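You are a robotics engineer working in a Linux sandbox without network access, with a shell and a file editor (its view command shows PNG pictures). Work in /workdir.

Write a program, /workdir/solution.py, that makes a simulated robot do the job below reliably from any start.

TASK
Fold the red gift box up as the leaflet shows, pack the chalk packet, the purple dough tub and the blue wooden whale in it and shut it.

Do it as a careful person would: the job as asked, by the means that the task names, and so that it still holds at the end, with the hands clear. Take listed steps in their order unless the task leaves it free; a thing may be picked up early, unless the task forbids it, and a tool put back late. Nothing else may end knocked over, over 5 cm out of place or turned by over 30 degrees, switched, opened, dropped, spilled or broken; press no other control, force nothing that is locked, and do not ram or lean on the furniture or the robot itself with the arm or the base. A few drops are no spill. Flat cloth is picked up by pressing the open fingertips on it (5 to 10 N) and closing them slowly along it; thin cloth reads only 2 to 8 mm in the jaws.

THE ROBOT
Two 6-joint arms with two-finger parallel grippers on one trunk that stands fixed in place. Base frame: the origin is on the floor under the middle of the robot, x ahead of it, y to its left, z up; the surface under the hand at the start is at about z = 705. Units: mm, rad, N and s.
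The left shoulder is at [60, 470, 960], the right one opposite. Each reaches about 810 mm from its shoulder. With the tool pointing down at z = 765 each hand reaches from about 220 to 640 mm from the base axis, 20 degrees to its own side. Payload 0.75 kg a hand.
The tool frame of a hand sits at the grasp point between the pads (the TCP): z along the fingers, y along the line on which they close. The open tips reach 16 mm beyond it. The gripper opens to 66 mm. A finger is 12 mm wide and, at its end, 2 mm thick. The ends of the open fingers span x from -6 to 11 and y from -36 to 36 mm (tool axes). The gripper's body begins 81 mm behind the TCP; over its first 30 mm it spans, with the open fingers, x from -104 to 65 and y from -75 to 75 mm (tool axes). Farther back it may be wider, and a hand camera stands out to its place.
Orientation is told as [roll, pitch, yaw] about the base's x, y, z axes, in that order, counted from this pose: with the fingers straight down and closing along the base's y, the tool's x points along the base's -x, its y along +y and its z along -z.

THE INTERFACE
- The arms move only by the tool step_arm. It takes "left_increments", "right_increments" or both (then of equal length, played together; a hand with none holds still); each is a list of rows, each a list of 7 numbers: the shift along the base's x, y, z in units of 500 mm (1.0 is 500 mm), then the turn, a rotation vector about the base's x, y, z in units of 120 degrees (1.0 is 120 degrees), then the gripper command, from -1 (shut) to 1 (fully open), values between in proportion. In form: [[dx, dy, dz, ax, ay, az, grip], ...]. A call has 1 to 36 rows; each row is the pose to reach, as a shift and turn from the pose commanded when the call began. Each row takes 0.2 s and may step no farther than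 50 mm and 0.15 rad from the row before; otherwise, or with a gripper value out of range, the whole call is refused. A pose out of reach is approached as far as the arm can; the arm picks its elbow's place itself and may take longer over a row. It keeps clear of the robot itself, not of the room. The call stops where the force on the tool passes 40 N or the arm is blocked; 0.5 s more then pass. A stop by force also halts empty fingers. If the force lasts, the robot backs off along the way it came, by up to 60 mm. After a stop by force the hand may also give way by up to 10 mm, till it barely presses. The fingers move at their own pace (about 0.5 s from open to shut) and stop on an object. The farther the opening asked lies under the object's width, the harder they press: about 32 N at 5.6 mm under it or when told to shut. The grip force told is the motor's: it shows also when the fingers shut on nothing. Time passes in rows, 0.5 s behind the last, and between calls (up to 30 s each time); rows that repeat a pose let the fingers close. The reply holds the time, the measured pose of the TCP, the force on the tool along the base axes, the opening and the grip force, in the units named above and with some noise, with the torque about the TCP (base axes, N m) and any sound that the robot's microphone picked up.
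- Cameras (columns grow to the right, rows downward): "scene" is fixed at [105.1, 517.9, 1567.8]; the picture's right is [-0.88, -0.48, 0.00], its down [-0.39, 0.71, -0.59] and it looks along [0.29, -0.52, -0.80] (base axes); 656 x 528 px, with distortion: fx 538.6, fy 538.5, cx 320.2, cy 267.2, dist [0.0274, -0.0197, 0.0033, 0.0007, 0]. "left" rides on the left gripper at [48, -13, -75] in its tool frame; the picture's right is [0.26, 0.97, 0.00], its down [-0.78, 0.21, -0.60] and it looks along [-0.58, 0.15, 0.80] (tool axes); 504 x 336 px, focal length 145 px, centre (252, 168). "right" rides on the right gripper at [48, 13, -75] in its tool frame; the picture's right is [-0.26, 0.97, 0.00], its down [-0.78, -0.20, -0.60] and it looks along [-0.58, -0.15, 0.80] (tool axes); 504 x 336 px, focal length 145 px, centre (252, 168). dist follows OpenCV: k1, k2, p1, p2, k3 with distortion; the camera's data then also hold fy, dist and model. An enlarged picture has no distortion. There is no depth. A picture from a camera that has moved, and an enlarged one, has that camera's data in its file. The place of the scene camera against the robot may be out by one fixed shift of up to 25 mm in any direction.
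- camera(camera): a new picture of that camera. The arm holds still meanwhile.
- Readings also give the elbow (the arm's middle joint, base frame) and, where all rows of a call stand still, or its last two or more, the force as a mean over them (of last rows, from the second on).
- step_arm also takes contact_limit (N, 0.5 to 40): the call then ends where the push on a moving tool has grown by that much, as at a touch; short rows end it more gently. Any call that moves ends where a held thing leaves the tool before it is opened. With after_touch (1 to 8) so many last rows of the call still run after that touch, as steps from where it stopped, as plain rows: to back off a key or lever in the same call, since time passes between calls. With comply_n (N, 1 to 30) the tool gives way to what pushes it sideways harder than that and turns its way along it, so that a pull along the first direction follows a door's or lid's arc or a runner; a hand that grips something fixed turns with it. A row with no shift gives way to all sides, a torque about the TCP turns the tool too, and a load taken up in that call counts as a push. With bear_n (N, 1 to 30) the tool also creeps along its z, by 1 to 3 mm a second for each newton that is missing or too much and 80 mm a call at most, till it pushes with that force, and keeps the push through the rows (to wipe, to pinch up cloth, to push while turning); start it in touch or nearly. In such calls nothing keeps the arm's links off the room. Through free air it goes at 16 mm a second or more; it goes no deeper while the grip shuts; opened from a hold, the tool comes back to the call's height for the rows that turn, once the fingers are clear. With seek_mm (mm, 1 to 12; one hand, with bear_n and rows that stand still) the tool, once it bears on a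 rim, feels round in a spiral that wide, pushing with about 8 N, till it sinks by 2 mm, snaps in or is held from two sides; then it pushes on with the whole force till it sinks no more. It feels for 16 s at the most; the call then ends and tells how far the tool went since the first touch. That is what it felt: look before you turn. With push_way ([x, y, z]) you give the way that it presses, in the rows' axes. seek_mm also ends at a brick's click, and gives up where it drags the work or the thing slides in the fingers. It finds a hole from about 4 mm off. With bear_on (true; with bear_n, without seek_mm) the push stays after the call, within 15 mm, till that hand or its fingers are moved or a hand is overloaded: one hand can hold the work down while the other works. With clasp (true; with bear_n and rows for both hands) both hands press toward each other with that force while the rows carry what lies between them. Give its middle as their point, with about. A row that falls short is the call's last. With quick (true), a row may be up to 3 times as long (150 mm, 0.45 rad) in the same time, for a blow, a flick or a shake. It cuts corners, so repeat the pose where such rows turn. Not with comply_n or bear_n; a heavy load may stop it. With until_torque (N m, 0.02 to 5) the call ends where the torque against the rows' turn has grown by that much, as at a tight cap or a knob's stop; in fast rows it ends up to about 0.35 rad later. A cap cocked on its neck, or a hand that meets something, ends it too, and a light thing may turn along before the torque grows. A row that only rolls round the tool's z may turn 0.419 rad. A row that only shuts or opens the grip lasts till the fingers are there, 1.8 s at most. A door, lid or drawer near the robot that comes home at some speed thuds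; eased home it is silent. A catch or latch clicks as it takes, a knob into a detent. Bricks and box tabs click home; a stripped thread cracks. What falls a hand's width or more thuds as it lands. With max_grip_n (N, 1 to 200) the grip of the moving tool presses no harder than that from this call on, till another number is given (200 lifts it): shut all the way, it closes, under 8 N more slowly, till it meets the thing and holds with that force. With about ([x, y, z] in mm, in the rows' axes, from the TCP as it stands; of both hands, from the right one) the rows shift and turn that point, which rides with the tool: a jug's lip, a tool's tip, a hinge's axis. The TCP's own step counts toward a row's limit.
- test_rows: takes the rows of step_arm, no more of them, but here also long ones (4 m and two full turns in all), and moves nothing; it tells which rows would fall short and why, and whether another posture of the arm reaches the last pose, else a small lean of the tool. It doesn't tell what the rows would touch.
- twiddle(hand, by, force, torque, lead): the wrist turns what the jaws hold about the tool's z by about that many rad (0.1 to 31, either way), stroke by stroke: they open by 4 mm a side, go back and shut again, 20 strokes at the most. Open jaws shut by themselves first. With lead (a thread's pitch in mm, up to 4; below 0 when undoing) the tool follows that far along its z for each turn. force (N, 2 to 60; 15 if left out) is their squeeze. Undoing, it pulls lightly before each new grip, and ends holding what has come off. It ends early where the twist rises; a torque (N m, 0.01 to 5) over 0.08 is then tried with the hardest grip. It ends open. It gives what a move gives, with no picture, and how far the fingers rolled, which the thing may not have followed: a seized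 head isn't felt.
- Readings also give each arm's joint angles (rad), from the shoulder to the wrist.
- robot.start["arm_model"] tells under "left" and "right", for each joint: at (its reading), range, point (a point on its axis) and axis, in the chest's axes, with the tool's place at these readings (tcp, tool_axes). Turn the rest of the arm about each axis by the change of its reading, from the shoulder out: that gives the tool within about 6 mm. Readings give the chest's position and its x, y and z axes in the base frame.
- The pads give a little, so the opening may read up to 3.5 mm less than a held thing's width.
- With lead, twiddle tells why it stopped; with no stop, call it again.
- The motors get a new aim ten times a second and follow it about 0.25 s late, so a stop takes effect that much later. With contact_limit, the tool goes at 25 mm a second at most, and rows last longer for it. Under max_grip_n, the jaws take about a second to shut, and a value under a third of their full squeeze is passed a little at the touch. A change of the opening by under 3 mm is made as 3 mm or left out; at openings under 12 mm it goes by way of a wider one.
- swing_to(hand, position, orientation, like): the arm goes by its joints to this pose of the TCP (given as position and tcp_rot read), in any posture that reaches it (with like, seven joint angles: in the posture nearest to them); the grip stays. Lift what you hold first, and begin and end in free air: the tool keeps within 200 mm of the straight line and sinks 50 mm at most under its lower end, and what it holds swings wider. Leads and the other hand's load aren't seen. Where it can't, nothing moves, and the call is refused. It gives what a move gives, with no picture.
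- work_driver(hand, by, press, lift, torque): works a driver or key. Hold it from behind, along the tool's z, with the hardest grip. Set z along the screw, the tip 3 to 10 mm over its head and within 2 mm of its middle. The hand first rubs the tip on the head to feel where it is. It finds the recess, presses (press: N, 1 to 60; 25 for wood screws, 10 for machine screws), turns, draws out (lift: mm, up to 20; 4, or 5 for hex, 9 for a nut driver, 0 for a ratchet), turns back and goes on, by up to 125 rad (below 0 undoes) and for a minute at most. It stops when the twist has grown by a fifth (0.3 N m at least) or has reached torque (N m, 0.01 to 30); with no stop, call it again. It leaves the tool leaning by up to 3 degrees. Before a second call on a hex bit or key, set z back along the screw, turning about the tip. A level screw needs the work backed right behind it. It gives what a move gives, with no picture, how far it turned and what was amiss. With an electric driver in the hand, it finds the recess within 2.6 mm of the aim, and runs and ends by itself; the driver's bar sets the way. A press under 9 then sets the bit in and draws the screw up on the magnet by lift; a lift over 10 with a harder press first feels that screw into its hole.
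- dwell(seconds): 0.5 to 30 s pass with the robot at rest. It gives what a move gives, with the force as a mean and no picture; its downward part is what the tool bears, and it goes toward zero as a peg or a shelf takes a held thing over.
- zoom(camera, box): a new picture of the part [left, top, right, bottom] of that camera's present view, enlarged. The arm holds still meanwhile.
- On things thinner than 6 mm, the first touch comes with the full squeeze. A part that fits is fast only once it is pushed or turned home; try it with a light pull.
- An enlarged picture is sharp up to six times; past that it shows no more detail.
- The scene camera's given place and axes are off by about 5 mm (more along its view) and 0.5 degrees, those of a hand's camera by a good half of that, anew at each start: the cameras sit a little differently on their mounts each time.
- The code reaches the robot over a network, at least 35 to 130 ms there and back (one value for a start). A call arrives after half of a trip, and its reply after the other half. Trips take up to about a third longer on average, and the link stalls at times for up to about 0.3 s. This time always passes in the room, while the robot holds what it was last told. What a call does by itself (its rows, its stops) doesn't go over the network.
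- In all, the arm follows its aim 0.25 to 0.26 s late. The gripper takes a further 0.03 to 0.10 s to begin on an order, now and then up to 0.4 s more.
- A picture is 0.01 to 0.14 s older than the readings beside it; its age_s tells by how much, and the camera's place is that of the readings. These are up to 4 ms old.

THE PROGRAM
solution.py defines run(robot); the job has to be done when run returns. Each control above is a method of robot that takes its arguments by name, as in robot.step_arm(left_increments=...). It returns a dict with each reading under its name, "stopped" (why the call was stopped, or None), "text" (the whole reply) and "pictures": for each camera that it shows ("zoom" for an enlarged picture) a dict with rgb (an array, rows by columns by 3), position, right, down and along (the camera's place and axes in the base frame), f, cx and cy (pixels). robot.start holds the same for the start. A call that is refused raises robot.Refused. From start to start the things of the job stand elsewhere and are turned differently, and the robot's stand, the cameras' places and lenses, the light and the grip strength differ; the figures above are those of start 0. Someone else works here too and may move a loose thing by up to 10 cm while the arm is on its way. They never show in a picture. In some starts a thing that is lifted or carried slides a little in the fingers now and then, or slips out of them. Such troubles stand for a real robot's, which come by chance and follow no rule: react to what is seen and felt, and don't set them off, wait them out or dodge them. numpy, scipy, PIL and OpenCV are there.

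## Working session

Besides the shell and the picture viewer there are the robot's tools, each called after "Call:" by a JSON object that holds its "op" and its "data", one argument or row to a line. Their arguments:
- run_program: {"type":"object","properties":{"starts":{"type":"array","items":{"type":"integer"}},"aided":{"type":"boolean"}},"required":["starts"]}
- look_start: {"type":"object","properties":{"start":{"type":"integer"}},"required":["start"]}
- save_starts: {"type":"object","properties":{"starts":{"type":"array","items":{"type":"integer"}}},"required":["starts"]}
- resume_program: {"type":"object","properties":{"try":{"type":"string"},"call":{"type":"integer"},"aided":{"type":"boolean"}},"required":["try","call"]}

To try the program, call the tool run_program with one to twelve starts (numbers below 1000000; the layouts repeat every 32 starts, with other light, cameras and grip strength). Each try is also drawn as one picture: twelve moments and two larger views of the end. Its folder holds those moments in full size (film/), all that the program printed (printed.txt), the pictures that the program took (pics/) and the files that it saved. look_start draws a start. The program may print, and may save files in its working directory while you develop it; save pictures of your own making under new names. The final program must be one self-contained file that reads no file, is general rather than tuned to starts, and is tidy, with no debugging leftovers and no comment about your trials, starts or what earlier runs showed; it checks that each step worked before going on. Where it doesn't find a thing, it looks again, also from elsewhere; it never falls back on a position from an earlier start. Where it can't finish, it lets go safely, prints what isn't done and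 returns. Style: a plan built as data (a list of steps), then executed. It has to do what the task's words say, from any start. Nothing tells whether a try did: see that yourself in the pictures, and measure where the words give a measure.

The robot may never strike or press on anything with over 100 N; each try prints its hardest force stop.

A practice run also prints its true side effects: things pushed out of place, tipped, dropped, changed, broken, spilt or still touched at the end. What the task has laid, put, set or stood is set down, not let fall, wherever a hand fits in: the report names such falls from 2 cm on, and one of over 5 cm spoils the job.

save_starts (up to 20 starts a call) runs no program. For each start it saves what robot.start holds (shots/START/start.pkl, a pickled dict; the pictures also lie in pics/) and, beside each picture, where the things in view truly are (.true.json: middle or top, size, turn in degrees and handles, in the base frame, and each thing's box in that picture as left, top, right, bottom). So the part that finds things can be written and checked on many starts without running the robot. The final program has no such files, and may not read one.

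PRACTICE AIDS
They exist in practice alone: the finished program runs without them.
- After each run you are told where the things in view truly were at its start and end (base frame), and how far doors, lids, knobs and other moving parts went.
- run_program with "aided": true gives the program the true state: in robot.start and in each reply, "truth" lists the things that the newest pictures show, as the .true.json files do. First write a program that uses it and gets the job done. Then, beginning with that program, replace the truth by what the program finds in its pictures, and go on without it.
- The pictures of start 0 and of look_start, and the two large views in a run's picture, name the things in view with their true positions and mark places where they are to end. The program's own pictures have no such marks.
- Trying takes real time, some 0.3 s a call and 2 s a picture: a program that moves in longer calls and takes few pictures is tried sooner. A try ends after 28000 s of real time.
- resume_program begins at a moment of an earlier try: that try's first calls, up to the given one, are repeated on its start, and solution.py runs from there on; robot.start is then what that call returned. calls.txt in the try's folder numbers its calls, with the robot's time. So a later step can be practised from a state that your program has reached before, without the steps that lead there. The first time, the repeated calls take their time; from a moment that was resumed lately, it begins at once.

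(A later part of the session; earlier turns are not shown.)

```bash
cd /workdir && cat src/e_room.py src/f_fold.py src/g_eyes.py src/h_place.py
```

```text
# ---------------------------------------------------------------- seeing the presents and the room

def colours(rgb):
    """Which pixels show what colour, judged against the table top so that the light and the camera don't matter."""
    level = 100 * np.log(cv2.GaussianBlur(rgb.astype('f4'), (0, 0), 0.7) + 3)
    tint = np.stack([level[..., 0] - level[..., 1], level[..., 2] - level[..., 1], level.max(-1)], -1)
    usual = np.array([12, -46, 480])
    table = np.median(np.vstack([tint[(np.abs(tint - usual) < (20, 25, 100)).all(-1)], usual]), 0)
    r, b, light = np.moveaxis(tint - table, -1, 0)
    return dict(lit=light > -75, wood=(np.abs(r) < 18) & (np.abs(b) < 24) & (light > -120), red=redness(rgb) > 0.2,
                purple=(r > 12) & (b > 68), blue=(r < -35) & (b > 55), green=(r < -35) & (b < 40),
                white=(np.abs(r + 8) < 18) & (np.abs(b - 42) < 28) & (b + light / 2 > 32))


def prism(outline, low, high):
    return np.array([(x, y, z) for x, y in outline for z in (low, high)], float)


def block(x, y, low, high):
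    return prism([(a, b) for a in x for b in y], low, high)


class Present:
    """A thing to be packed. It is gripped across its y, at a point on its x."""

    def __init__(self, name, solids, paint, symmetry, grip_at, width):
        self.name, self.solids, self.paint, self.symmetry = name, solids, paint, symmetry
        self.grip_at, self.width = grip_at, width

    def find(self, cam, centre, reach, allowed=None):
        """Its place and yaw, or None if it doesn't show within reach of centre."""
        masks = colours(cam['rgb'])
        score = np.select([masks[name] for name in (*self.paint, 'wood', 'red')], [*self.paint.values(), -0.7, -0.2], 0)
        place, yaw, apart = locate(cam, score, self.solids, centre, reach, np.arange(0, self.symmetry, 10), 3, 9, allowed)
        yaws = yaw + np.arange(-8, 9) * 1.5 if self.symmetry > 10 else [0]
        place, yaw, cover = locate(cam, score, self.solids, place, 8, yaws, 0.7, rim=3)
        return (place, yaw) if min(apart, cover) > 0.25 else None

    def corners(self, place, yaw):
        return np.vstack(self.solids) @ turn(Z, yaw).T + place

    def distance(self, points, place, yaw):
        """About how far the points are from it."""
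        own, corners = (points - place) @ turn(Z, yaw), np.vstack(self.solids)
        return np.linalg.norm(own - np.clip(own, corners.min(0) * (1, 1, 0), corners.max(0)), axis=-1)


CHALK = Present('chalk packet', [block((-42.5, 42.5), (-25, 25), 0, 20)], dict(white=1, green=1, blue=0.2), 180, 0, 50)
TUB = Present('purple dough tub', [prism([24.5 * toward(a)[:2] for a in range(0, 360, 15)], 25, 30)],
              dict(purple=1, white=0), 10, 0, 49)
WHALE = Present('blue wooden whale',
                [prism([(-35, -14), (-30, -19), (16, -18), (30, 2), (14, 0), (-4, 18), (-30, 18), (-35, 12)], 0, 20),
                 prism([(20, 2), (30, 2), (35, 12), (20, 16)], 0, 20)], dict(blue=1), 360, -17, 37)
TRAY = np.array([80.0, 135.0, 14.0])    # half its width and length, and its height
TRAY_FLOOR = 5.0


def find_tray(cam, near):
    """The tray's middle and yaw, from the light line of its rim."""
    grey = np.log(cam['rgb'].sum(2) + 30.0)
    ridge = np.clip(grey - cv2.GaussianBlur(grey, (0, 0), cam['f'] / 80), -0.2, 0.2) * colours(cam['rgb'])['wood']
    (x, y, z), w = TRAY, 3
    rim = [block((s * x, s * (x - w)), (-y, y), z, z) for s in (1, -1)] + [block((-x, x), (s * y, s * (y - w)), z, z) for s in (1, -1)]
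    return locate(cam, ridge, rim, np.r_[near[:2], TABLE], 110, np.arange(0, 180, 2), 2)[:2]


class Room:
    """How far each place is from what stands round the work, and where the table can be relied on."""

    CENTRE, SPAN, CELL = np.array([500, 200, TABLE]), 700, 7
    SLOPE = 2.2     # what stands on the table is taken to rise away from the robot as steeply as the leaflet

    def __init__(self, cams, blank, tray):
        cells = level_grid(self.CENTRE, self.SPAN, self.CELL)
        self.corner, self.tray = cells[0, 0], tray
        self.tray_corners = block((-TRAY[0], TRAY[0]), (-TRAY[1], TRAY[1]), 0, 0) @ turn(Z, tray[1]).T + tray[0]
        self.front = min(self.tray_corners[:, 0].min() - 10, blank.corners(['floor'])[0][:, 0].min())
        free, seen = blank.distance(cells) < 10, np.zeros(cells.shape[:2], bool)
        for cam in cams:
            masks = colours(cam['rgb'])
            steep = np.linalg.norm((cells - cam['position'])[..., :2], axis=-1) < 1.5 * (cam['position'][2] - TABLE)
            free |= steep & (top_view(cam, masks['wood'], self.CENTRE, self.SPAN, self.CELL) > 0.9)
            seen |= steep & (top_view(cam, masks['lit'], self.CENTRE, self.SPAN, self.CELL) > 0.9)
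        standing = seen & ~free & ~self.in_tray(cells, 15) & (cells[..., 0] > self.front + 60)
        height = 40.0 * binary_opening(standing, np.ones((3, 3)))
        for i in range(1, len(cells)):
            before = maximum_filter1d(height[i - 1], 3 if i % 3 == 0 else 1)
            height[i] = np.maximum(height[i], (before + self.SLOPE * self.CELL) * (before > 0))
        height = np.maximum.reduce([np.minimum(height, 270), 36 * self.in_tray(cells), 145 * (cells[..., 0] < 185)])
        self.clear = distance_transform_edt(np.arange(0, 330, self.CELL) >= height[..., None], sampling=self.CELL)

    def in_tray(self, points, margin=0.0):
        return (np.abs((points - self.tray[0]) @ turn(Z, self.tray[1]))[..., :2] < TRAY[:2] + margin).all(-1)

    def is_open(self, points):
        """Whether nothing but the tray or the box stood at these places."""
        return self.clearance(points * (1, 1, 0) + (TABLE + 30 + 35 * self.in_tray(points, 30))[..., None] * Z) > 5

    def clearance(self, points):
        index = np.moveaxis((points - self.corner) / self.CELL, -1, 0)
        return map_coordinates(self.clear, index, order=1, mode='nearest') - self.CELL / 2

# ---------------------------------------------------------------- folding

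TAPER = 0.093       # the pads lean apart behind their tips by this much per mm
SQUARE = -1.5       # roll at which one tip is on the card and the other just over the table
FLUSH = -2.4        # roll at which both touch
FULL_ROLL = 47.0
SLIDES = 42.0       # a flap bent this much more than the roll slides up the pad
PIN = 21.0          # force that pins the card (N)


def set_after(peak):
    """The bend that a crease keeps once it has been bent this far."""
    return max(0.0, 0.6 * (peak - 17))


class Flap:
    """A panel seen along its crease. A narrow strip between two creases may come before it and takes half the bend."""

    def __init__(self, length, strip=0.0):
        self.length, self.strip = length, strip

    def point(self, bend, share=1.0):
        """The point of its outer face at this share of its length."""
        along, normal = np.array([cosd(bend), sind(bend)]), np.array([sind(bend), -cosd(bend)])
        root = self.strip * np.array([cosd(bend / 2), sind(bend / 2)]) + (0, CARD / 2)
        return root + share * self.length * along + CARD / 2 * normal

    def jaw_gap(self, bend, roll, anchor):
        """The gap at which the outer finger meets it while the inner one stands at anchor."""
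        across, up = np.array([cosd(roll), sind(roll)]), np.array([-sind(roll), cosd(roll)])
        edge, normal = self.point(bend) - (anchor, CARD), np.array([sind(bend), -cosd(bend)])
        return edge @ (across - TAPER * up) if bend < roll + 85 else (edge @ normal) / (across @ normal)

    def course(self, bend, most, inmost):
        """Where the inner finger stands, and the (bend, roll) by which the outer one lifts it as far as it can.

        A low flap's edge sticks on the pad and rises with the roll; a steep one slides and can be shut in the jaws."""
        e, h = self.point(bend)
        anchor = max(inmost, e - TAPER * h - OPEN + 4)
        roll = FLUSH if bend < 6 else SQUARE
        held_at, course = (self.point(bend) - (anchor, CARD)) @ (-sind(roll), cosd(roll)), [(bend, roll)]
        while bend - roll < SLIDES and roll < FULL_ROLL and bend < most:
            bend += 3
            edge = self.point(bend) - (anchor, CARD)
            roll = min(FULL_ROLL, heading(edge) - math.degrees(math.asin(held_at / np.linalg.norm(edge))))
            course.append((bend, roll))
        while bend - roll >= SLIDES and bend < most:
            bend = min(most, bend + 5)
            roll = min(roll + 3.5, FULL_ROLL, heading(self.point(bend, 0.75) - (anchor, CARD)))
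            course.append((bend, roll))
        return anchor, course


def ear_poses(box, name, flip, most=140):
    """One finger stands inside the corner, where it backs the side, and the other sweeps the ear round against it."""
    side, _, out, _ = PANELS[name]
    inward, ahead = -box.axes @ PANELS[side][2], box.axes @ out
    anchor = np.array([17.0, -30.0])
    foot = box.at(PANELS[side][1][0], PANELS[name][1][1], CARD) + anchor[0] * inward + anchor[1] * ahead
    overhang = 50 * cosd(box.bends[side]) - 30 * sind(min(0, box.bends[name]))
    swings = np.arange(25, 70)
    clear = anchor[0] - (OPEN + 4) * sind(swings) + 19 * cosd(swings) < -overhang - 8
    first = swings[np.argmax(clear)] if clear.any() else swings[-1]
    tips = [anchor + OPEN * np.array([-sind(first), cosd(first)])]
    for bend in np.linspace(0, most, 15):
        radius = 28 + 4 * bend / 140
        tips.append(radius * np.array([sind(bend), cosd(bend)]) + CARD / 2 * np.array([-cosd(bend), sind(bend)]))
    return [Section(foot, unit(u * inward + v * ahead), box.axes[:, 2], flip).pose(0, 0, 3.5, min(OPEN, math.hypot(u, v)))
            for u, v in tips - anchor]


def tuck_poses(box, name, flip, most=121):
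    """One finger stands on the back wall, and the other draws the ear in toward it."""
    side, _, out, _ = PANELS[name]
    inward, ahead = -box.axes @ PANELS[side][2], box.axes @ out
    anchor = np.array([72.0, 25.0])
    foot = box.at(PANELS[side][1][0], PANELS[name][1][1], CARD) + anchor[0] * inward + anchor[1] * ahead
    tips = [40 * np.array([sind(bend), cosd(bend)]) for bend in np.linspace(22, most, 14)]
    return [Section(foot, unit(u * inward + v * ahead), box.axes[:, 2], flip).pose(0, 0, 5, math.hypot(u, v))
            for u, v in tips - anchor]

# ---------------------------------------------------------------- looking

def lookout(hand, point, yaws, distance, least_lean=0):
    """The most upright pose from which the hand camera sees a point past the fingers, with its rows along y turned by a yaw."""
    arm, lens = hand.arm, hand.lens
    tcp, axes = arm.forward(lens['angles'])
    eye = (lens['position'] - tcp + distance * unit(lens['along'] - 0.53 * lens['down'])) @ axes
    twist, home = 90 - heading(lens['right'] @ axes), heading(arm.shoulder - point)
    for lean in range(least_lean, 70, 5):
        poses = [(point - r @ eye, r) for r in (tool(yaw - twist, home, lean) for yaw in yaws)]
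        best = max(poses, key=lambda pose: arm.margin([pose]))
        if arm.margin([best]) > 0.2:
            return best
    raise Failed('a place to look at is out of reach')


def calibration_poses(arm, point):
    """Poses of many kinds from which the hand sees a point on the table."""
    home, poses = heading(arm.shoulder - point), []
    for distance, yaw, lean_to, lean in [(260, 0, 0, 5), (160, 60, 60, 22), (140, 100, -40, 12), (130, 25, 180, 15),
                                         (130, -45, -70, 28), (120, -90, 120, 12), (110, -20, 20, 30)]:
        for more in range(0, 60, 5):
            r = tool(0, home, more) @ DOWN @ tool(home + 180 + yaw, home + lean_to, lean)
            if arm.margin([(point - distance * r[:, 2], r)]) > 0.15 and -r[2, 2] * distance > 85:
                poses.append((point - distance * r[:, 2], r))
                break
    return poses


def calibrate(arm, pictures, box, trust):
    """Find the arm's joint offsets from pictures of the flat blank, whose place is known to trust (mm).

    Gives the blank and the number of pictures that agree."""
    spread = np.r_[np.radians([1.5, 1.5, 1.5, 2, 2.5, 2]), trust, trust, trust / 5]
    first = np.r_[np.zeros(6), box.origin[:2], box.yaw]
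    arm.mount, x, views = find_mount(arm, pictures), first, {}

    def misfit(x):
        origin, axes, rows = np.r_[x[6:8], TABLE], turn(Z, x[8]), [(x - first) / spread]
        for angles, p, r, weight in views.values():
            true_p, true_r = arm.forward(angles + x[:6])
            rows.append(weight @ np.r_[origin + axes @ p - true_p, np.degrees(log_rot(axes @ r @ true_r.T))])
        return np.concatenate(rows)

    for index in [*range(len(pictures))] * 2:
        cam, guess = arm.camera(pictures[index], x[:6]), box.placed(*x[6:])
        if len(views) < 2:
            guess = locate_box(guess, cam, 80, guess.yaw + np.arange(-8, 9, 2))[0]
        seen, doubt, share = fit_box(guess, cam, [12, 12, 12, 3, 3, 2], {})
        p, r = arm.forward(cam['angles'] + x[:6])
        views.pop(index, None)
        if share > 0.35:
            lever = np.eye(6)
            lever[:3, 3:] = np.radians(np.cross(np.eye(3), p - seen.origin)).T
            noise = lever @ doubt @ lever.T * 4 + np.diag([1.2, 1.2, 1.2, 0.3, 0.3, 0.3]) ** 2
            views[index] = cam['angles'], (p - seen.origin) @ seen.axes, seen.axes.T @ r, np.linalg.inv(np.linalg.cholesky(noise))
            x = least_squares(misfit, x, loss='soft_l1').x
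    arm.offsets = x[:6]
    return box.placed(*x[6:]), int(np.sum(np.linalg.norm(misfit(x)[9:].reshape(-1, 6), axis=1) < 5))


# ---------------------------------------------------------------- where the box must stand for a step

def both_sides(points):
    return np.array([(x, side * y, z) for x, y, z in points for side in (1, -1)], float)


# Points on the outside of an open hand, in tool axes.
FINGERS = both_sides([(2, 36, 16), (15, 55, -30), (-15, 55, -30)])
BODY = both_sides([(0, 62, -55), (18, 76, -72), (-18, 76, -72), (0, 76, -98), (0, 30, -72), (64, 28, -71), (64, 28, -93),
                   (-75, 24, -95), (-115, 24, -95), (-115, 24, -135), (35, 35, -200), (-35, 35, -200)])


def on_hand(points, p, r):
    return p[..., None, :] + points @ np.swapaxes(r, -1, -2)


def stacked(poses):
    return np.array([pose[0] for pose in poses]), np.array([pose[1] for pose in poses])


def ease_of(hand, room, p, r):
    """How easily a hand follows paths that run along the last axis: 0 is at the limit of its reach or room, 1 is at ease."""
    on_table = np.where(p[..., 2] < TABLE + 30, p[..., 0] - room.front, np.inf).min(-1)
    clear = room.clearance(on_hand(np.vstack([FINGERS, BODY]), p, r)).min((-1, -2))
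    return np.min([hand.arm.margins(p, r) / 0.2, clear / 25, on_table / 20], 0)


class Places:
    """A grid of places (x, y, yaw) to which the box could be moved, with the one where it stands."""

    STRIDE = np.array([20, 20, 15])

    def __init__(self, box, room, may_turn):
        self.box, self.room = box, room
        here = np.array([*box.origin[:2], box.yaw])
        low = np.minimum(np.ceil(((230, -60) - here[:2]) / self.STRIDE[:2]), 0).astype(int)
        high = np.maximum(((600, 620) - here[:2]) // self.STRIDE[:2], 0).astype(int)
        grid = np.mgrid[low[0]:high[0] + 1, low[1]:high[1] + 1, :24 if may_turn else 1]
        self.shape = grid.shape[1:]
        self.all = here + grid.reshape(3, -1).T * self.STRIDE
        self.here = np.ravel_multi_index((*-low, 0), self.shape)
        self.turns = Rotation.from_euler('z', self.all[:, 2:] - box.yaw, degrees=True).as_matrix()

    def carried(self, points, which):
        """Where points that go with the box would be at these places."""
        origins = np.c_[self.all[which, :2], np.full(len(which), self.box.origin[2])]
        return (points - self.box.origin) @ np.swapaxes(self.turns[which], 1, 2) + origins[:, None]

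    def ease(self, tracks, which, moving=()):
        """How easily the hands follow their tracks, which go with the box, at these places."""
        eases = []
        for hand, poses in tracks.items():
            p, r = stacked(poses[:-1:max(1, len(poses) // 5)] + poses[-1:])
            eases.append(np.minimum(ease_of(hand, self.room, self.carried(p, which), self.turns[which, None] @ r),
                                    self.box.distance(on_hand(BODY, p, r), moving).min() / 8))
        return np.min(eases, 0)

    def crowding(self):
        """How badly the box comes up against other things, or hangs over the table's edge, at each place."""
        which, frames = np.arange(len(self.all)), self.box.frames()
        outline = np.vstack([SAMPLES[name][0][::9] @ frames[name][0].T + frames[name][1] for name in PANELS])
        middles = self.carried(np.array([self.box.origin, self.box.at(0, 90)]), which)
        corners = self.carried(self.box.corners(['floor'])[0], which)
        return (np.maximum(0, 18 - self.room.clearance(self.carried(outline, which))).sum(1) / 10
                + np.maximum(0, self.room.front + 85 - middles[..., 0].min(1)) / 3
                + np.maximum(0, self.room.front + 10 - corners[..., 0].min(1)) / 12)

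    def costs(self, toll):
        """The cost of the cheapest way to each place, given the toll for passing each."""
        lengths = np.linalg.norm(np.mgrid[-1:2, -1:2, -1:2], axis=0)
        cost = np.full(self.shape, np.inf)
        cost.flat[self.here] = 0
        for _ in range(60):
            fenced = np.pad(cost, ((1, 1), (1, 1), (0, 0)), constant_values=np.inf)
            nearest = grey_erosion(fenced, structure=-lengths, mode='wrap')[1:-1, 1:-1]
            cost = np.minimum(cost, nearest + toll.reshape(self.shape))
        return cost.ravel()

    def route(self, cost, to):
        """The cheapest way from here to a place, as a list of places."""
        route = [to]
        while route[0] != self.here:
            apart = self.all - self.all[route[0]]
            apart = np.c_[apart[:, :2], wrap(apart[:, 2])] / self.STRIDE
            near = np.flatnonzero((np.abs(apart).max(1) < 1.5) & (cost < cost[route[0]]))
            route.insert(0, near[np.argmin(cost[near] + np.linalg.norm(apart[near], axis=1))])
        return route


def find_route(box, room, handles, may_turn, wants):
    """A way for the box to a place that suits the first of the wants, and those after it too if possible.

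    The handles are the ways to take hold of it; each want rates places."""
    places = Places(box, room, may_turn)
    crowding = places.crowding()
    toll = np.where(crowding < crowding[places.here] + 10, crowding, np.inf)
    which = np.flatnonzero(np.isfinite(toll))
    held = np.max([places.ease(tracks, which) for tracks in handles], 0)
    toll[which] += np.where(held > min(0.3, held[which == places.here][0] - 0.1), 3 * np.maximum(0, 1 - held), np.inf)
    cost = places.costs(toll)
    which = np.flatnonzero(np.isfinite(cost))
    worth, lasting = -cost[which] / 60 - crowding[which] / 4, 1.0
    for index, want in enumerate(wants):
        ease = want(places, which).max(0)
        if index == 0:
            worth += 12 * np.minimum(ease, 0.6) + 3 * np.minimum(ease, 1.3)
        else:
            lasting = np.minimum(lasting, np.clip(ease - 0.4, 0, 0.8))
            worth += 0.5 * lasting
        keep = np.argsort(-worth)[:500]
        which, worth, lasting = which[keep], worth[keep], np.broadcast_to(lasting, ease.shape)[keep]
    return places.all[places.route(cost, which[0])]
```

```bash
cd /workdir && cat src/i_skills.py
```

```text
# ---------------------------------------------------------------- the steps of folding

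class Step:
    """A step of the plan. It has several variants; for each, tracks gives the poses of the hands that it needs."""

    variants, tries, moving = (1, -1), 4, ()

    def tracks(self, job, variant):
        return {job.left: self.poses(job.box, variant)}

    def eases(self, job, places, which):
        """How easy each variant would be with the box at these places."""
        return np.array([places.ease(self.tracks(job, variant), which, self.moving) for variant in self.variants])

    def will_do(self, job):
        """Whether the work can go on although the last try has not quite got there."""
        return False


class Bend(Step):
    """A step that is done once a panel is seen to stay at its goal."""

    def __init__(self, panel, goal, slack=10):
        self.panel, self.goal, self.slack = panel, goal, slack
        self.name = f'fold the {panel}'

    def bend(self, box):
        return box.bends[self.panel] + (box.bends['inner wall'] if self.panel == 'wall top' else 0)

    def done(self, job):
        return self.bend(job.box) >= self.goal

    def will_do(self, job):
        return self.bend(job.box) >= self.goal - self.slack


def plant(hand, pose, grip, aside=np.zeros(3)):
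    """Set the fingertips down on the card."""
    if hand.fly(raised(shifted(pose, aside), 68), raised(pose, 8), within=1.2):
        raise Failed('the hand met something on its way down')
    hand.play([raised(pose, h) for h in (5, 3, 1.5, 0.5, 0, 0, 0, 0)], [0, 0, 0, 0, 0, 5, 11, 14], max_grip_n=grip)


def bear(hand, poses, force):
    """Run through the poses while pressing the card to the table."""
    return hand.play(poses, force - 3, bear_n=force, push_way=[0, 0, -1])


def let_spring_back(hand, section):
    """Ease the jaws open round a flap and lift them off it."""
    e, h, roll = section.inner_tip(hand)
    gaps = np.linspace(hand.gap, OPEN, 2 + int((OPEN - hand.gap) / 9))
    rolls = np.linspace(roll, max(roll - 15, 15), len(gaps))
    hand.play([jaws(section.pose(e, h + 3, *at), told) for *at, told in
               zip([roll, roll, *rolls, rolls[-1]], [gaps[0], gaps[0], *gaps, OPEN], [hand.goal[2]] * 3 + [*gaps])])
    hand.move(raised(hand.goal, 65))


class Crease(Bend):
    """One finger pins the card beside a crease while the other lifts the flap, a little farther with each stroke."""

    tries = 9

    def __init__(self, panel, goal, flap, most, inmost, slack=10, hold=30):
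        super().__init__(panel, goal, slack)
        self.flap, self.most, self.inmost, self.hold = flap, most, inmost, hold

    def course(self, box):
        return self.flap.course(max(0.0, self.bend(box)) + (self.panel == 'front wall'), self.most, self.inmost)

    def poses(self, box, flip):
        section, (anchor, course) = box.section(self.panel, flip), self.course(box)
        gap = self.flap.jaw_gap(*course[0], anchor)
        closing = np.linspace(OPEN, gap, 3 + int(max(0, OPEN - gap) / 8))
        poses = [jaws(section.pose(anchor, CARD, SQUARE, max(gap, told)), told) for told in closing]
        for bend, roll in course[:1] * 2 + course + course[-1:] * 2:
            gap = max(CARD, self.flap.jaw_gap(bend, roll, anchor))
            poses.append(jaws(section.pose(anchor, CARD, roll, gap), max(0, gap - 8)))
        return poses

    def lift_by_edge(self, hand, section, anchor, course):
        """A low flap hangs on the pad by friction alone. A light grip spares the pinning finger; the arm's pull adds to it."""
        rolls, gaps = [roll for _, roll in course], [self.flap.jaw_gap(*at, anchor) for at in course]
        pose = section.pose(anchor, CARD, rolls[0], OPEN)
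        plant(hand, pose, 6.5, 14 * section.out)
        bear(hand, [pose] * 3, PIN)
        e, _, roll = section.inner_tip(hand)
        trim = rolls[0] - roll
        closing = np.arange(OPEN, gaps[0] - 11, -3.3)
        bear(hand, [jaws(section.pose(anchor, CARD, rolls[0] + trim, max(gaps[0] + anchor - e, told)), told)
                    for told in (OPEN, *closing, closing[-1])], PIN)
        if hand.squeeze > 2:
            rows = [(2.5, rolls[0], gaps[0]), (5, rolls[0], gaps[0]), *zip(np.linspace(6, 10, len(course)), rolls, gaps)]
            bear(hand, [jaws(section.pose(anchor - pull, CARD, roll, gap), gap - 10)
                        for pull, roll, gap in np.add(rows + rows[-1:], (0, trim, hand.gap - gaps[0]))], PIN)

    def perform(self, job, flip):
        hand = job.left
        job.look_before(hand, self.poses(job.box, flip)[0])
        section, (anchor, course) = job.box.section(self.panel, flip), self.course(job.box)
        first, peak = course[0][0], course[-1][0]
        if peak - course[-1][1] < SLIDES and first < 30:
            self.lift_by_edge(hand, section, anchor, course)
        else:
            poses, grip = self.poses(job.box, flip), 11 if peak > 120 else 8
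            plant(hand, poses[0], grip, 14 * section.out)
            bear(hand, poses, 1.9 * grip)
        if peak >= self.most:
            job.session.call('dwell', seconds=self.hold)
        let_spring_back(hand, section)
        rest = max(first, set_after(peak))
        if self.panel == 'wall top':
            job.expect({'wall top': rest / 2, 'inner wall': rest / 2}, 10)
        else:
            job.expect({self.panel: rest}, 15)
            job.expect({ear: job.box.bends[ear] for ear in offspring(self.panel)[1:] if 'ear' in ear}, 8)


class RaiseTop(Bend):
    """The outer finger slides under the inner wall, and then pushes the narrow wall top over by its far crease."""

    # That fingertip's e and h.
    PUSH = between_rows(np.array([(8.3, 2), (8.2, 3), (6, 7), (2, 11), (-3, 13), (-7, 14), (-7, 14)]), 3)

    def poses(self, box, flip):
        section, (r, t) = box.section('wall top', flip), box.frames()['inner wall']
        anchor = min(-20, section.local(r @ (0, -185, 0) + t)[0] - OPEN + 3.5)
        gap, tips = self.PUSH[0, 0] - anchor, self.PUSH - (anchor, CARD)
        under = zip([SQUARE, SQUARE, 0, 4, 8, 10, 10, 8, 5, 2, -1, *[-2] * 3], [OPEN, OPEN, *np.linspace(62, gap, 10), gap, gap])
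        return ([section.pose(anchor, CARD, *at) for at in under]
                + [jaws(section.pose(anchor - pull, CARD, heading(tip), np.linalg.norm(tip)), np.linalg.norm(tip) - 5)
                   for pull, tip in zip(np.linspace(0, 8, len(tips)), tips)])

    def perform(self, job, flip):
        hand = job.left
        job.look_before(hand, self.poses(job.box, flip)[0])
        section, poses = job.box.section('wall top', flip), self.poses(job.box, flip)
        plant(hand, poses[0], 16, 18 * section.out)
        bear(hand, poses, 25)
        let_spring_back(hand, section)
        job.expect({'wall top': 55}, 15)
        job.expect({'inner wall': job.box.bends['inner wall']}, 4)


class SweepEar(Bend):
    """Turn an ear inward, round a finger that stands in the corner."""

    grip, push, hold, back_to, rest = 8, 14, 0.5, 7, 72

    def poses(self, box, flip):
        return ear_poses(box, self.panel, flip)

    def stroke(self, hand, poses):
        return hand.path([poses[0], poses[0], *poses, (None, None, poses[-1][2] - 4), (None,)], swivel=0.08)

    def perform(self, job, flip):
        hand, side = job.left, PANELS[self.panel][0]
        job.look_before(hand, self.poses(job.box, flip)[0])
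        poses = self.poses(job.box, flip)
        plant(hand, poses[0], self.grip)
        bear(hand, self.stroke(hand, poses), self.push)
        job.session.call('dwell', seconds=self.hold)
        off = hand.pose()[0] - poses[-1][0] + 4 * Z
        hand.move((poses[-1][0] + off,), (None,), *[shifted(pose, off) for pose in poses[:self.back_to - 1:-1]], swivel=0.12)
        hand.move(raised(hand.goal, 70))
        job.expect({self.panel: self.rest}, 20)
        job.expect({side: job.box.bends[side]}, 7)


class TuckEar(SweepEar):
    """Draw a back ear on past square, so that the back wall will rise behind it."""

    grip, push, hold, back_to, rest = 30, 16, 30, 2, 92

    def poses(self, box, flip):
        return tuck_poses(box, self.panel, flip)

    def stroke(self, hand, poses):
        return poses[:1] * 2 + poses + poses[-1:] * 2


def front_bends(wall, top, inner, rest):
    """The bends of the front wall and the two panels on it, and of the sides and ears that it takes in."""
    return ({name: rest for name in PANELS if name.endswith(('side', 'front ear'))}
            | {'front wall': wall, 'wall top': top, 'inner wall': inner})


def inner_wall_point(wall, over, far):
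    """(e, h) from the front crease of a point on the outside of the inner wall, which is bent over against the front wall."""
    return (np.array([0, CARD / 2]) + 51 * toward(wall)[:2] + 7 * toward(wall + min(85, 0.62 * over))[:2]
            + far * toward(wall + over)[:2] + CARD / 2 * toward(wall + over - 90)[:2])


class RollIn(Step):
    """Lever the front wall up over the ears by its inner wall, fold that down, and draw its two tabs into the floor."""

    name, tries = 'roll the front wall over the ears and click it home', 5
    # The front wall's bend, and how far the inner wall is bent over.
    LEVER = [(70, 106), (83, 108)]
    # How far the inner wall is bent over, how far along it the inner finger bears, and the roll.
    FOLD = [(104, 36, -14), (115, 37, -6), (130, 39, 5), (143, 42, 10), (153, 44, 8)]
    # The inner fingertip's height and the gap. The finger rises, which helps the tabs over the floor.
    SQUEEZE = [(16, 22), (19, 16), (22, 12), (24, 12)]
    STATES = [front_bends(*bends) for bends in ((89.5, 84, 96, 89.5), (86, 80, 62, 89), (55, 60, 50, 83), (48, 55, 35, 81))]

    def __init__(self):
        self.doubled = False

    def lever(self, box, flip):
        """The way onto the inner wall, which presses it on the ears; or round it, if it is down already."""
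        section, wall = box.section('front wall', flip), box.bends['front wall']
        if wall > 75:
            return [section.pose(-50, h, 0, OPEN) for h in (85, 70, 45, 20)]
        over = min(box.bends['wall top'] + box.bends['inner wall'], 150 - wall)
        bends = [(wall, at) for at in np.linspace(over - 22, 160 - wall, 6)] + self.LEVER
        return [section.pose(*inner_wall_point(*at, 36), -12, OPEN) for at in bends]

    def fold(self, section):
        """The way on from there, with the outer finger behind the front wall."""
        tips = [(*inner_wall_point(90, over, far), roll) for over, far, roll in self.FOLD]
        return [section.pose(e, h, roll, -e / cosd(roll)) for e, h, roll in tips]

    def poses(self, box, flip):
        return self.lever(box, flip) + self.fold(box.section('front wall', flip))

    def done(self, job):
        return job.session.clicks >= 2

    def will_do(self, job):
        return self.doubled and job.box.bends['front wall'] > 82

    def draw_home(self, hand, section, grip):
        """Squeeze the two walls together, then slide down them with a lighter grip."""
        for h, gap in self.SQUEEZE:
            hand.move(jaws(section.pose(2 - gap, h, 8, gap), max(0, gap - 12)), (None,), step=2, max_grip_n=200)
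        hand.move(jaws(section.pose(-8.5, 24, 0, 10), 0), (None,), step=2, swivel=0.05)
        hand.move(jaws(section.pose(-8.5, 24, -4, 10), 0), (None,), (None,), max_grip_n=grip)
        bear(hand, [hand.goal] * 12, 27)
        hand.reckon(27)
        self.doubled = hand.gap < 10.5

    def perform(self, job, flip):
        hand, sprung = job.left, job.box.bends['front wall'] <= 75
        job.look_before(hand, job.box.section('front wall', flip).pose(-30, 20, 0, OPEN))
        section, lever = job.box.section('front wall', flip), self.lever(job.box, flip)
        fold = self.fold(section)
        hand.fly(raised(lever[0], 25), lever[0], within=1.5)
        hand.move(*lever[1:6], step=3, max_grip_n=30)
        if sprung:
            job.session.clicks = 0
            bear(hand, hand.path([*lever[6:], (None,)], step=2), 6)
            hand.reckon(3)
        fold = [pose for pose in fold[:-1] if pose[0][2] < hand.pose()[0][2] + 2] + fold[-1:]
        blocked = hand.move(*fold, step=2, swivel=0.05, contact_limit=20)
        for grip in (14, 18, 16):
            if not blocked and not self.done(job):
                hand.move(fold[-1], step=4)
                self.draw_home(hand, section, grip)
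        hand.move(jaws(raised(hand.goal, 3), OPEN), (None,), (None,), (None,), max_grip_n=200)
        hand.move(raised(hand.goal, 80), step=10)
        if self.done(job):
            job.lock(self.STATES[0])
        else:
            job.tell_apart(job.overview(60, np.array([0, 180]), 400), self.STATES, 7)


def lid_point(wall, lid, far):
    """(e, h) from the back crease of a point on the outside of the lid, this far from its own crease."""
    return (np.array([0, CARD / 2]) + 51 * toward(wall)[:2] + far * toward(wall + lid)[:2]
            + CARD / 2 * toward(wall + lid - 90)[:2])


class RaiseLid(Bend):
    """One hand tips the box by its front wall, so that the other can get under the lid and stand it up."""

    variants = [(holder, flip, lean, slide) for holder, leans, slides in (('left', (0,), (0, 60, 120)), ('right', (-35, 0, 35), (0,)))
                for flip in (1, -1) for lean in leans for slide in slides]
    # The box's tilt, the share of its slide toward the lifting hand, and that hand's e and h.
    COURSE = np.array([(20, 0, 215, 68), (20, 0, 160, 68), (8, 0, 158, 70), (-4, 0, *lid_point(23, 12, 118)),
                       (-6, 0.15, *lid_point(35, 19, 118)), (-6, 0.45, *lid_point(50, 28, 118)),
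                       (-6, 0.75, *lid_point(63, 37, 118)), (-6, 1, *lid_point(76, 45, 118))])

    def hold(self, box, variant, tilt, share):
        _, flip, lean, slide = variant
        front = box.section('front wall', flip)
        pose = leaned(front.pose(-3.4, 14, 0, 0, 0), front.point(-3.4, 14), turn(front.out, lean))
        return shifted(leaned(pose, front.point(1.5, 0), turn(box.axes[:, 0], tilt)), -front.out * share * slide)

    def tracks(self, job, variant):
        holder, lifter = (job.left, job.right)[::1 if variant[0] == 'left' else -1]
        back = job.box.section('back wall')
        axes = tool(heading(back.out) + 180, heading(back.out), 62)
        rows = between_rows(self.COURSE, 6)
        return {holder: [self.hold(job.box, variant, 0, 0)] + [self.hold(job.box, variant, *row[:2]) for row in rows],
                lifter: [(back.point(e + share * variant[3], h) - TIP * axes[:, 2], axes, 40)
                         for _, share, e, h in [(0, 0, 228, 68), *rows]]}

    def perform(self, job, variant):
        holder, lifter = self.tracks(job, variant)
        job.park(lifter)
        job.look_before(holder, self.hold(job.box, variant, 0, 0))
        holding, lifting = self.tracks(job, variant).values()
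        job.take_wall(holder, holding[0], 25)
        back = job.box.axes[:, 1]
        job.approach(lifter, raised(shifted(lifting[0], 10 * back), 50))
        lifter.fly(lifting[0], within=3)
        holder.play([self.hold(job.box, variant, tilt, 0) for tilt in (*np.linspace(0, 20, 8), 20)])
        if not play_together({holder: holding[1:] + holding[-1:], lifter: lifting[1:] + lifting[-1:]}):
            job.session.call('dwell', seconds=30)
            lifter.play(lifting[:18:-2])
        lifter.move(shifted(lifter.goal, 80 * back))
        holder.move(self.hold(job.box, variant, 0, 1))
        job.leave_wall(holder)
        job.box = job.box.placed(*job.box.at(0, variant[3])[:2], job.box.yaw)
        job.expect({'back wall': 45}, 15)
        job.expect({'lid': 13}, 5)
        job.park(job.right)
```

```bash
cd /workdir && cat src/j_pack.py src/k_shut.py src/m_plan.py src/y_run.py
```

```text
# ---------------------------------------------------------------- packing

PRESENTS = CHALK, TUB, WHALE


def about_z(degrees):
    return Rotation.from_euler('z', np.reshape(degrees, (-1, 1)), degrees=True).as_matrix().reshape(*np.shape(degrees), 3, 3)


def grasps_of(present):
    """Poses of the hand on a present, in the present's own axes, and how awkward each of them is."""
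    poses, costs = [], []
    for flip, lean, roll in product((0, 180), (0, 18, -18, 35, -35), (0, 8, -8)):
        axes = turn(Z, flip) @ turn(Y, lean) @ turn(X, roll) @ DOWN
        height = 6 + 4 * abs(sind(lean)) + present.width / 2 * abs(sind(roll))
        poses.append(((present.grip_at, 0, height) - TIP * axes[:, 2], axes))
        costs.append(abs(lean) / 150 + abs(roll) / 20)
    return *stacked(poses), np.array(costs)


def holding(spots, p, r):
    """The poses of a hand with the grasp (p, r) on a present at spots (x, y, z, yaw)."""
    turns = about_z(spots[..., 3])
    return spots[..., :3] + (turns @ p[..., None])[..., 0], turns @ r


def way_between(source, target, height):
    """Spots from a source up to a height, across, and down to a target."""
    change = target - source
    change[..., 3] = wrap(change[..., 3])
    way = source[..., None, :] + change[..., None, :] * np.array([0, 0, 0.25, 0.5, 0.75, 1, 1])[:, None]
    way[..., 1:-1, 2] = TABLE + height
    return way


class Pack(Step):
    """Put a present in its place in the box; if no hand reaches both, the right hand first sets it down for the left."""

    tries, GRIP, OVER_TRAY, OVER_WALL = 6, 9, 46, 68

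    def __init__(self, present, slot, yaw):
        self.present, self.slot, self.yaw = present, slot, yaw
        self.name = f'pack the {present.name}'

    def slots(self, box):
        return np.array([(*box.at(*self.slot, CARD), box.yaw + self.yaw + half) for half in (0, 180)])

    def poses(self, box, flip):
        p, r, _ = grasps_of(self.present)
        pose = holding(self.slots(box)[int(flip > 0)], p[0], r[0])
        return [raised(pose, self.OVER_WALL), pose]

    def eases(self, job, places, which):
        """The lid must not stand between the box and the tray."""
        facing = cosd(places.all[which, 2])
        return np.minimum(super().eases(job, places, which), 0.9 + 2 * facing)

    def beyond(self, job):
        """How far the present lies outside the part of the floor that the lid's flaps leave free."""
        corners = job.box.local(self.present.corners(*job.places[self.present.name]))[:, :2]
        return np.maximum((-79, -61) - corners, corners - (79, 74)).max()

    def done(self, job):
        return self.beyond(job) <= 0

    def will_do(self, job):
        return self.beyond(job) < 10

    def rate(self, job, hand, sources, targets, height):
        """How easily a hand takes the present from each source to each target with each grasp."""
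        p, r, costs = grasps_of(self.present)
        p, r = holding(way_between(sources[:, None, None], targets[:, None], height), p[:, None], r[:, None])
        fingers = on_hand(FINGERS - np.sign(FINGERS) * Y * (OPEN - self.present.width - 8) / 2, p, r)
        body = on_hand(BODY, p, r)
        gaps = [job.room.clearance(body) / 25, job.box.distance(body) / 12, 0.4 + job.box.distance(fingers) / 12]
        gaps += [0.3 + other.distance(fingers, *job.places[other.name]) / 15 for other in PRESENTS if other is not self.present]
        return np.min([np.minimum(hand.arm.margins(p, r) / 0.2, 1), *[gap.min((-1, -2)) for gap in gaps]], 0) - costs

    def halfway_spots(self, job):
        """Free spots on the table or in the tray, as near to both shoulders as may be."""
        room, points = job.room, level_grid(np.array([400, 0, TABLE]), 200, 20).reshape(-1, 3)
        free = room.in_tray(points, -52) | (room.clearance(points + 15 * Z) > 50) & (points[:, 0] > room.front + 60)
        free &= job.box.distance(points + 30 * Z) > 70
        for other in PRESENTS:
            free &= (other is self.present) | (other.distance(points, *job.places[other.name]) > 55)
        points = points[free]
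        farther = np.hypot(points[:, 0] - job.left.arm.shoulder[0], np.abs(points[:, 1]) + job.left.arm.shoulder[1])
        return np.array([(*job.on_ground(point), yaw) for point in points[np.argsort(farther)[:16:2]] for yaw in range(0, 360, 30)])

    def choose(self, job):
        """The hand, grasp, source and target of the next carry, and its height."""
        place, yaw = job.places[self.present.name]
        sources = np.array([(*place, yaw + more) for more in (range(0, 180, 30) if self.present is TUB else (0,))])
        slots, spots = self.slots(job.box), self.halfway_spots(job)
        options = [(hand, slots, self.OVER_WALL, self.rate(job, hand, sources, slots, self.OVER_WALL)) for hand in (job.left, job.right)]
        if max(option[3].max() for option in options) < 0.5 and len(spots):
            onward = self.rate(job, job.left, spots, slots, self.OVER_WALL).max((1, 2))[:, None]
            first = self.rate(job, job.right, sources, spots, self.OVER_TRAY)
            options.append((job.right, spots, self.OVER_TRAY, 0.8 * np.minimum(first, onward) + 0.1 * (first + onward) - 0.15))
        hand, targets, height, eases = max(options, key=lambda option: option[3].max())
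        source, target, grasp = np.unravel_index(eases.argmax(), eases.shape)
        if eases.max() < -0.7:
            raise Failed('it lies where no hand can take it')
        return hand, [part[grasp] for part in grasps_of(self.present)[:2]], sources[source], targets[target], height

    def pick(self, job, hand, grasp, spot):
        """Close in on the present by sight and grip it. Gives the spot where it was."""
        present = self.present
        job.make_way_for(hand)
        job.approach(hand, hand.arm.pulled_in(raised(holding(spot, *grasp), 110)))
        for _ in range(2):
            seen = present.find(hand.view(spot[:3] + block((-75, 75), (-75, 75), 0, 20)), spot[:3], 24)
            turned = seen and (seen[1] - spot[3] + present.symmetry / 2) % present.symmetry - present.symmetry / 2
            if not seen or abs(turned) > 30:
                raise Failed(f'the {present.name} is not where it was')
            spot = np.r_[seen[0], spot[3] + turned * (present is not TUB)]
            hand.fly(raised(holding(spot, *grasp), 38), within=1.5)
        if hand.move(holding(spot, *grasp), step=4, contact_limit=16) and hand.pose()[0][2] > holding(spot, *grasp)[0][2] + 6:
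            raise Failed('the hand met something on its way down')
        hand.move((None, None, 0), *[(None,)] * 4, max_grip_n=self.GRIP)
        if abs(hand.gap - present.width) > 8:
            raise Failed(f'the hand has missed the {present.name}')
        return spot

    def perform(self, job, variant):
        present = self.present
        job.find(present)
        if self.done(job):
            return
        hand, grasp, source, target, height = self.choose(job)
        way = list(zip(*holding(way_between(self.pick(job, hand, grasp, source), target, height), *grasp)))
        stopped = hand.move(*way[1:-1], (None,), step=14, swivel=0.07, carrying=True) or \
            hand.move(raised(way[-1], 14), step=6, carrying=True)
        job.places[present.name] = job.on_ground(fingertips(hand.pose())), target[3]
        if stopped or hand.gap < present.width - 10:
            raise Failed(f'the {present.name} has not come along')
        hand.move(raised(way[-1], -2), step=1.5, contact_limit=9)
        hand.move(jaws(hand.pose(), hand.gap + 9), (None,), (None,))
        hand.move(raised(hand.goal, 75), step=12)
        job.find(present)
        job.park(job.right)
# ---------------------------------------------------------------- shutting

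class Shut(Step):
    """The left hand swings the lid over and presses it home; the right one steadies the box and then steers the flap into it."""

    name, variants, moving = 'shut the lid', list(product((0, 180), (0, 30, -30))), offspring('lid')
    # The bends of the back wall and the lid, and the lean of the left hand.
    OVER = [(60, 12, 62), (75, 14, 62), (88, 17, 58), (89, 40, 50), (89, 58, 45)]
    HOME = [(88, 85, 36), (89, 89, 30), (90, 91, 28)]
    # The right fingertip's e and h from the front crease, and its lean.
    STEADY, RISE = [(22, 70, 42), (20, 42, 42), (CARD + 3, 42, 42)], [(26, 55, 45), (30, 135, 55), (14, 135, 55)]
    # The left hand's course as above, with the right fingertip's e and h.
    STEER = [(89, 58, 45, 14, 135), (89, 58, 45, -10, 110), (88, 64, 45, -14, 96), (87, 70, 45, -17, 82),
             (87, 75, 45, -20, 72), (87, 79, 43, -21, 68), (87, 82, 42, -12, 68)]
    # The bends of the back wall, the lid and its flap when shut, and when more and more open.
    STATES = [dict(zip(('back wall', 'lid', 'lid flap'), bends))
              for bends in ((88, 92, 88), (86, 82, 92), (85, 73, 85), (82, 64, 75), (78, 57, 75), (70, 45, 75))]

    def __init__(self):
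        self.misses, self.shut = 0, False

    def on_lid(self, box, flip, wall, lid, lean):
        back = box.section('back wall')
        axes = tool(heading(back.out) + flip, heading(back.out), lean)
        return back.point(*lid_point(wall, lid, 105)) - (TIP + 2) * axes[:, 2], axes, 40

    def in_front(self, box, slant, e, h, lean=55):
        front = box.section('front wall')
        axes = tool(heading(front.out) + slant + 180, heading(front.out) + slant, lean)
        return front.point(e, h) - TIP * axes[:, 2], axes, 0

    def swing_over(self, box, flip):
        """The left hand's way from behind the lid, as it stands, till the wings are in the box."""
        wall, lid = box.bends['back wall'], box.bends['lid']
        ahead = [at for at in self.OVER[:-1] if sum(at[:2]) > wall + lid] + self.OVER[-1:]
        first = self.on_lid(box, flip, wall, lid, ahead[0][2])
        clear = (25 + 40 * max(0, cosd(wall + lid))) * box.axes[:, 1] + 25 * max(0, -cosd(wall + lid)) * Z
        return [shifted(first, clear), first, *[self.on_lid(box, flip, *at) for at in ahead]]

    def tracks(self, job, variant):
        flip, slant = variant
        return {job.left: self.swing_over(job.box, flip) + [self.on_lid(job.box, flip, *self.HOME[-1])],
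                job.right: [self.in_front(job.box, slant, *at) for at in self.STEADY + self.RISE + [self.STEER[-2][3:]]]}

    def done(self, job):
        return self.shut

    def perform(self, job, variant):
        (flip, slant), left, right = variant, job.left, job.right
        behind, over = partial(self.on_lid, job.box, flip), self.swing_over(job.box, flip)
        job.park(left)
        job.look_before(right, self.in_front(job.box, slant, *self.STEADY[-1]))
        in_front = partial(self.in_front, job.box, slant)
        right.fly(*[in_front(*at) for at in self.STEADY], within=1.5)
        job.approach(left, over[0])
        left.move(*over[1:], (None,), step=5)
        right.move(*[in_front(*at) for at in self.RISE], step=8)
        rows = between_rows(self.STEER, 6) - (0, 0, 0, 3 * self.misses, 0)
        stopped = play_together({left: [behind(*row[:3]) for row in rows], right: [in_front(*row[3:]) for row in rows]},
                                contact_limit=16)
        right.move(in_front(20, 85), in_front(28, 150), step=8)
        if not stopped:
            left.move(*[behind(*at) for at in self.HOME], (None,), (None,), step=2, contact_limit=12)
        left.move(raised(shifted(left.goal, 20 * job.box.axes[:, 1]), 110), step=8)
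        job.park(right)
        self.misses += 1
        self.inspect(job)

    def inspect(self, job):
        """See from the side, by its outline, how far the lid stands open."""
        middle = job.box.at(0, 0, 60)
        job.look_at(job.left, middle, (0, 90, 180, -90), 320, 45)
        bends, share = job.tell_apart(job.left.view(middle + block((-150, 150), (-150, 150), -60, 90)), self.STATES, 4)
        self.shut = job.surveyed = bends is self.STATES[0] and share > 0.6

# ---------------------------------------------------------------- the plan

def make_plan(box):
    """The steps in the leaflet's order. The flap is creased less than the wings, since its spring holds the lid shut."""
    sides = ('right', 'left') if box.axes[0, 0] > 0 else ('left', 'right')
    side, wing = Flap(51.5), Flap(43)
    return [
        *[Crease(f'{name} side', 72, side, most=160, inmost=-25) for name in sides],
        *[SweepEar(f'{name} {end} ear', 58) for end in ('front', 'back') for name in sides],
        Crease('inner wall', 34, Flap(50.5), most=95, inmost=-3, hold=0.5),
        RaiseTop('wall top', 80),
        Crease('front wall', 45, Flap(58), most=92, inmost=-23),
        *[Crease(f'{name} side', 79, side, most=97, inmost=-30) for name in sides],
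        RollIn(),
        *[Crease(f'{name} lid wing', 90, wing, most=160, inmost=-30, slack=4) for name in sides],
        Crease('lid flap', 60, wing, most=130, inmost=-30, slack=6, hold=0.5),
        *[TuckEar(f'{name} back ear', 86, slack=4) for name in sides],
        RaiseLid('back wall', 30),
        Pack(CHALK, (-34, 0), 90),
        Pack(TUB, (34, 39), 90),
        Pack(WHALE, (33, -19), 0),
        Shut(),
    ]


def run(robot):
    job, to_do = Job(robot), None
    try:
        job.look_round()
        to_do = make_plan(job.box)
        while to_do:
            job.carry_out(to_do[0], to_do[1:])
            to_do.pop(0)
        print('The box is folded, packed and shut.')
    except Failed as why:
        print(f'Stopped, since {why}. Not done:', ', '.join(step.name for step in to_do) if to_do else 'the whole job')
    try:
        job.let_go()
        job.park(job.left)
    except Failed as why:
        print(f'The hands could not be taken clear, since {why}.')
```

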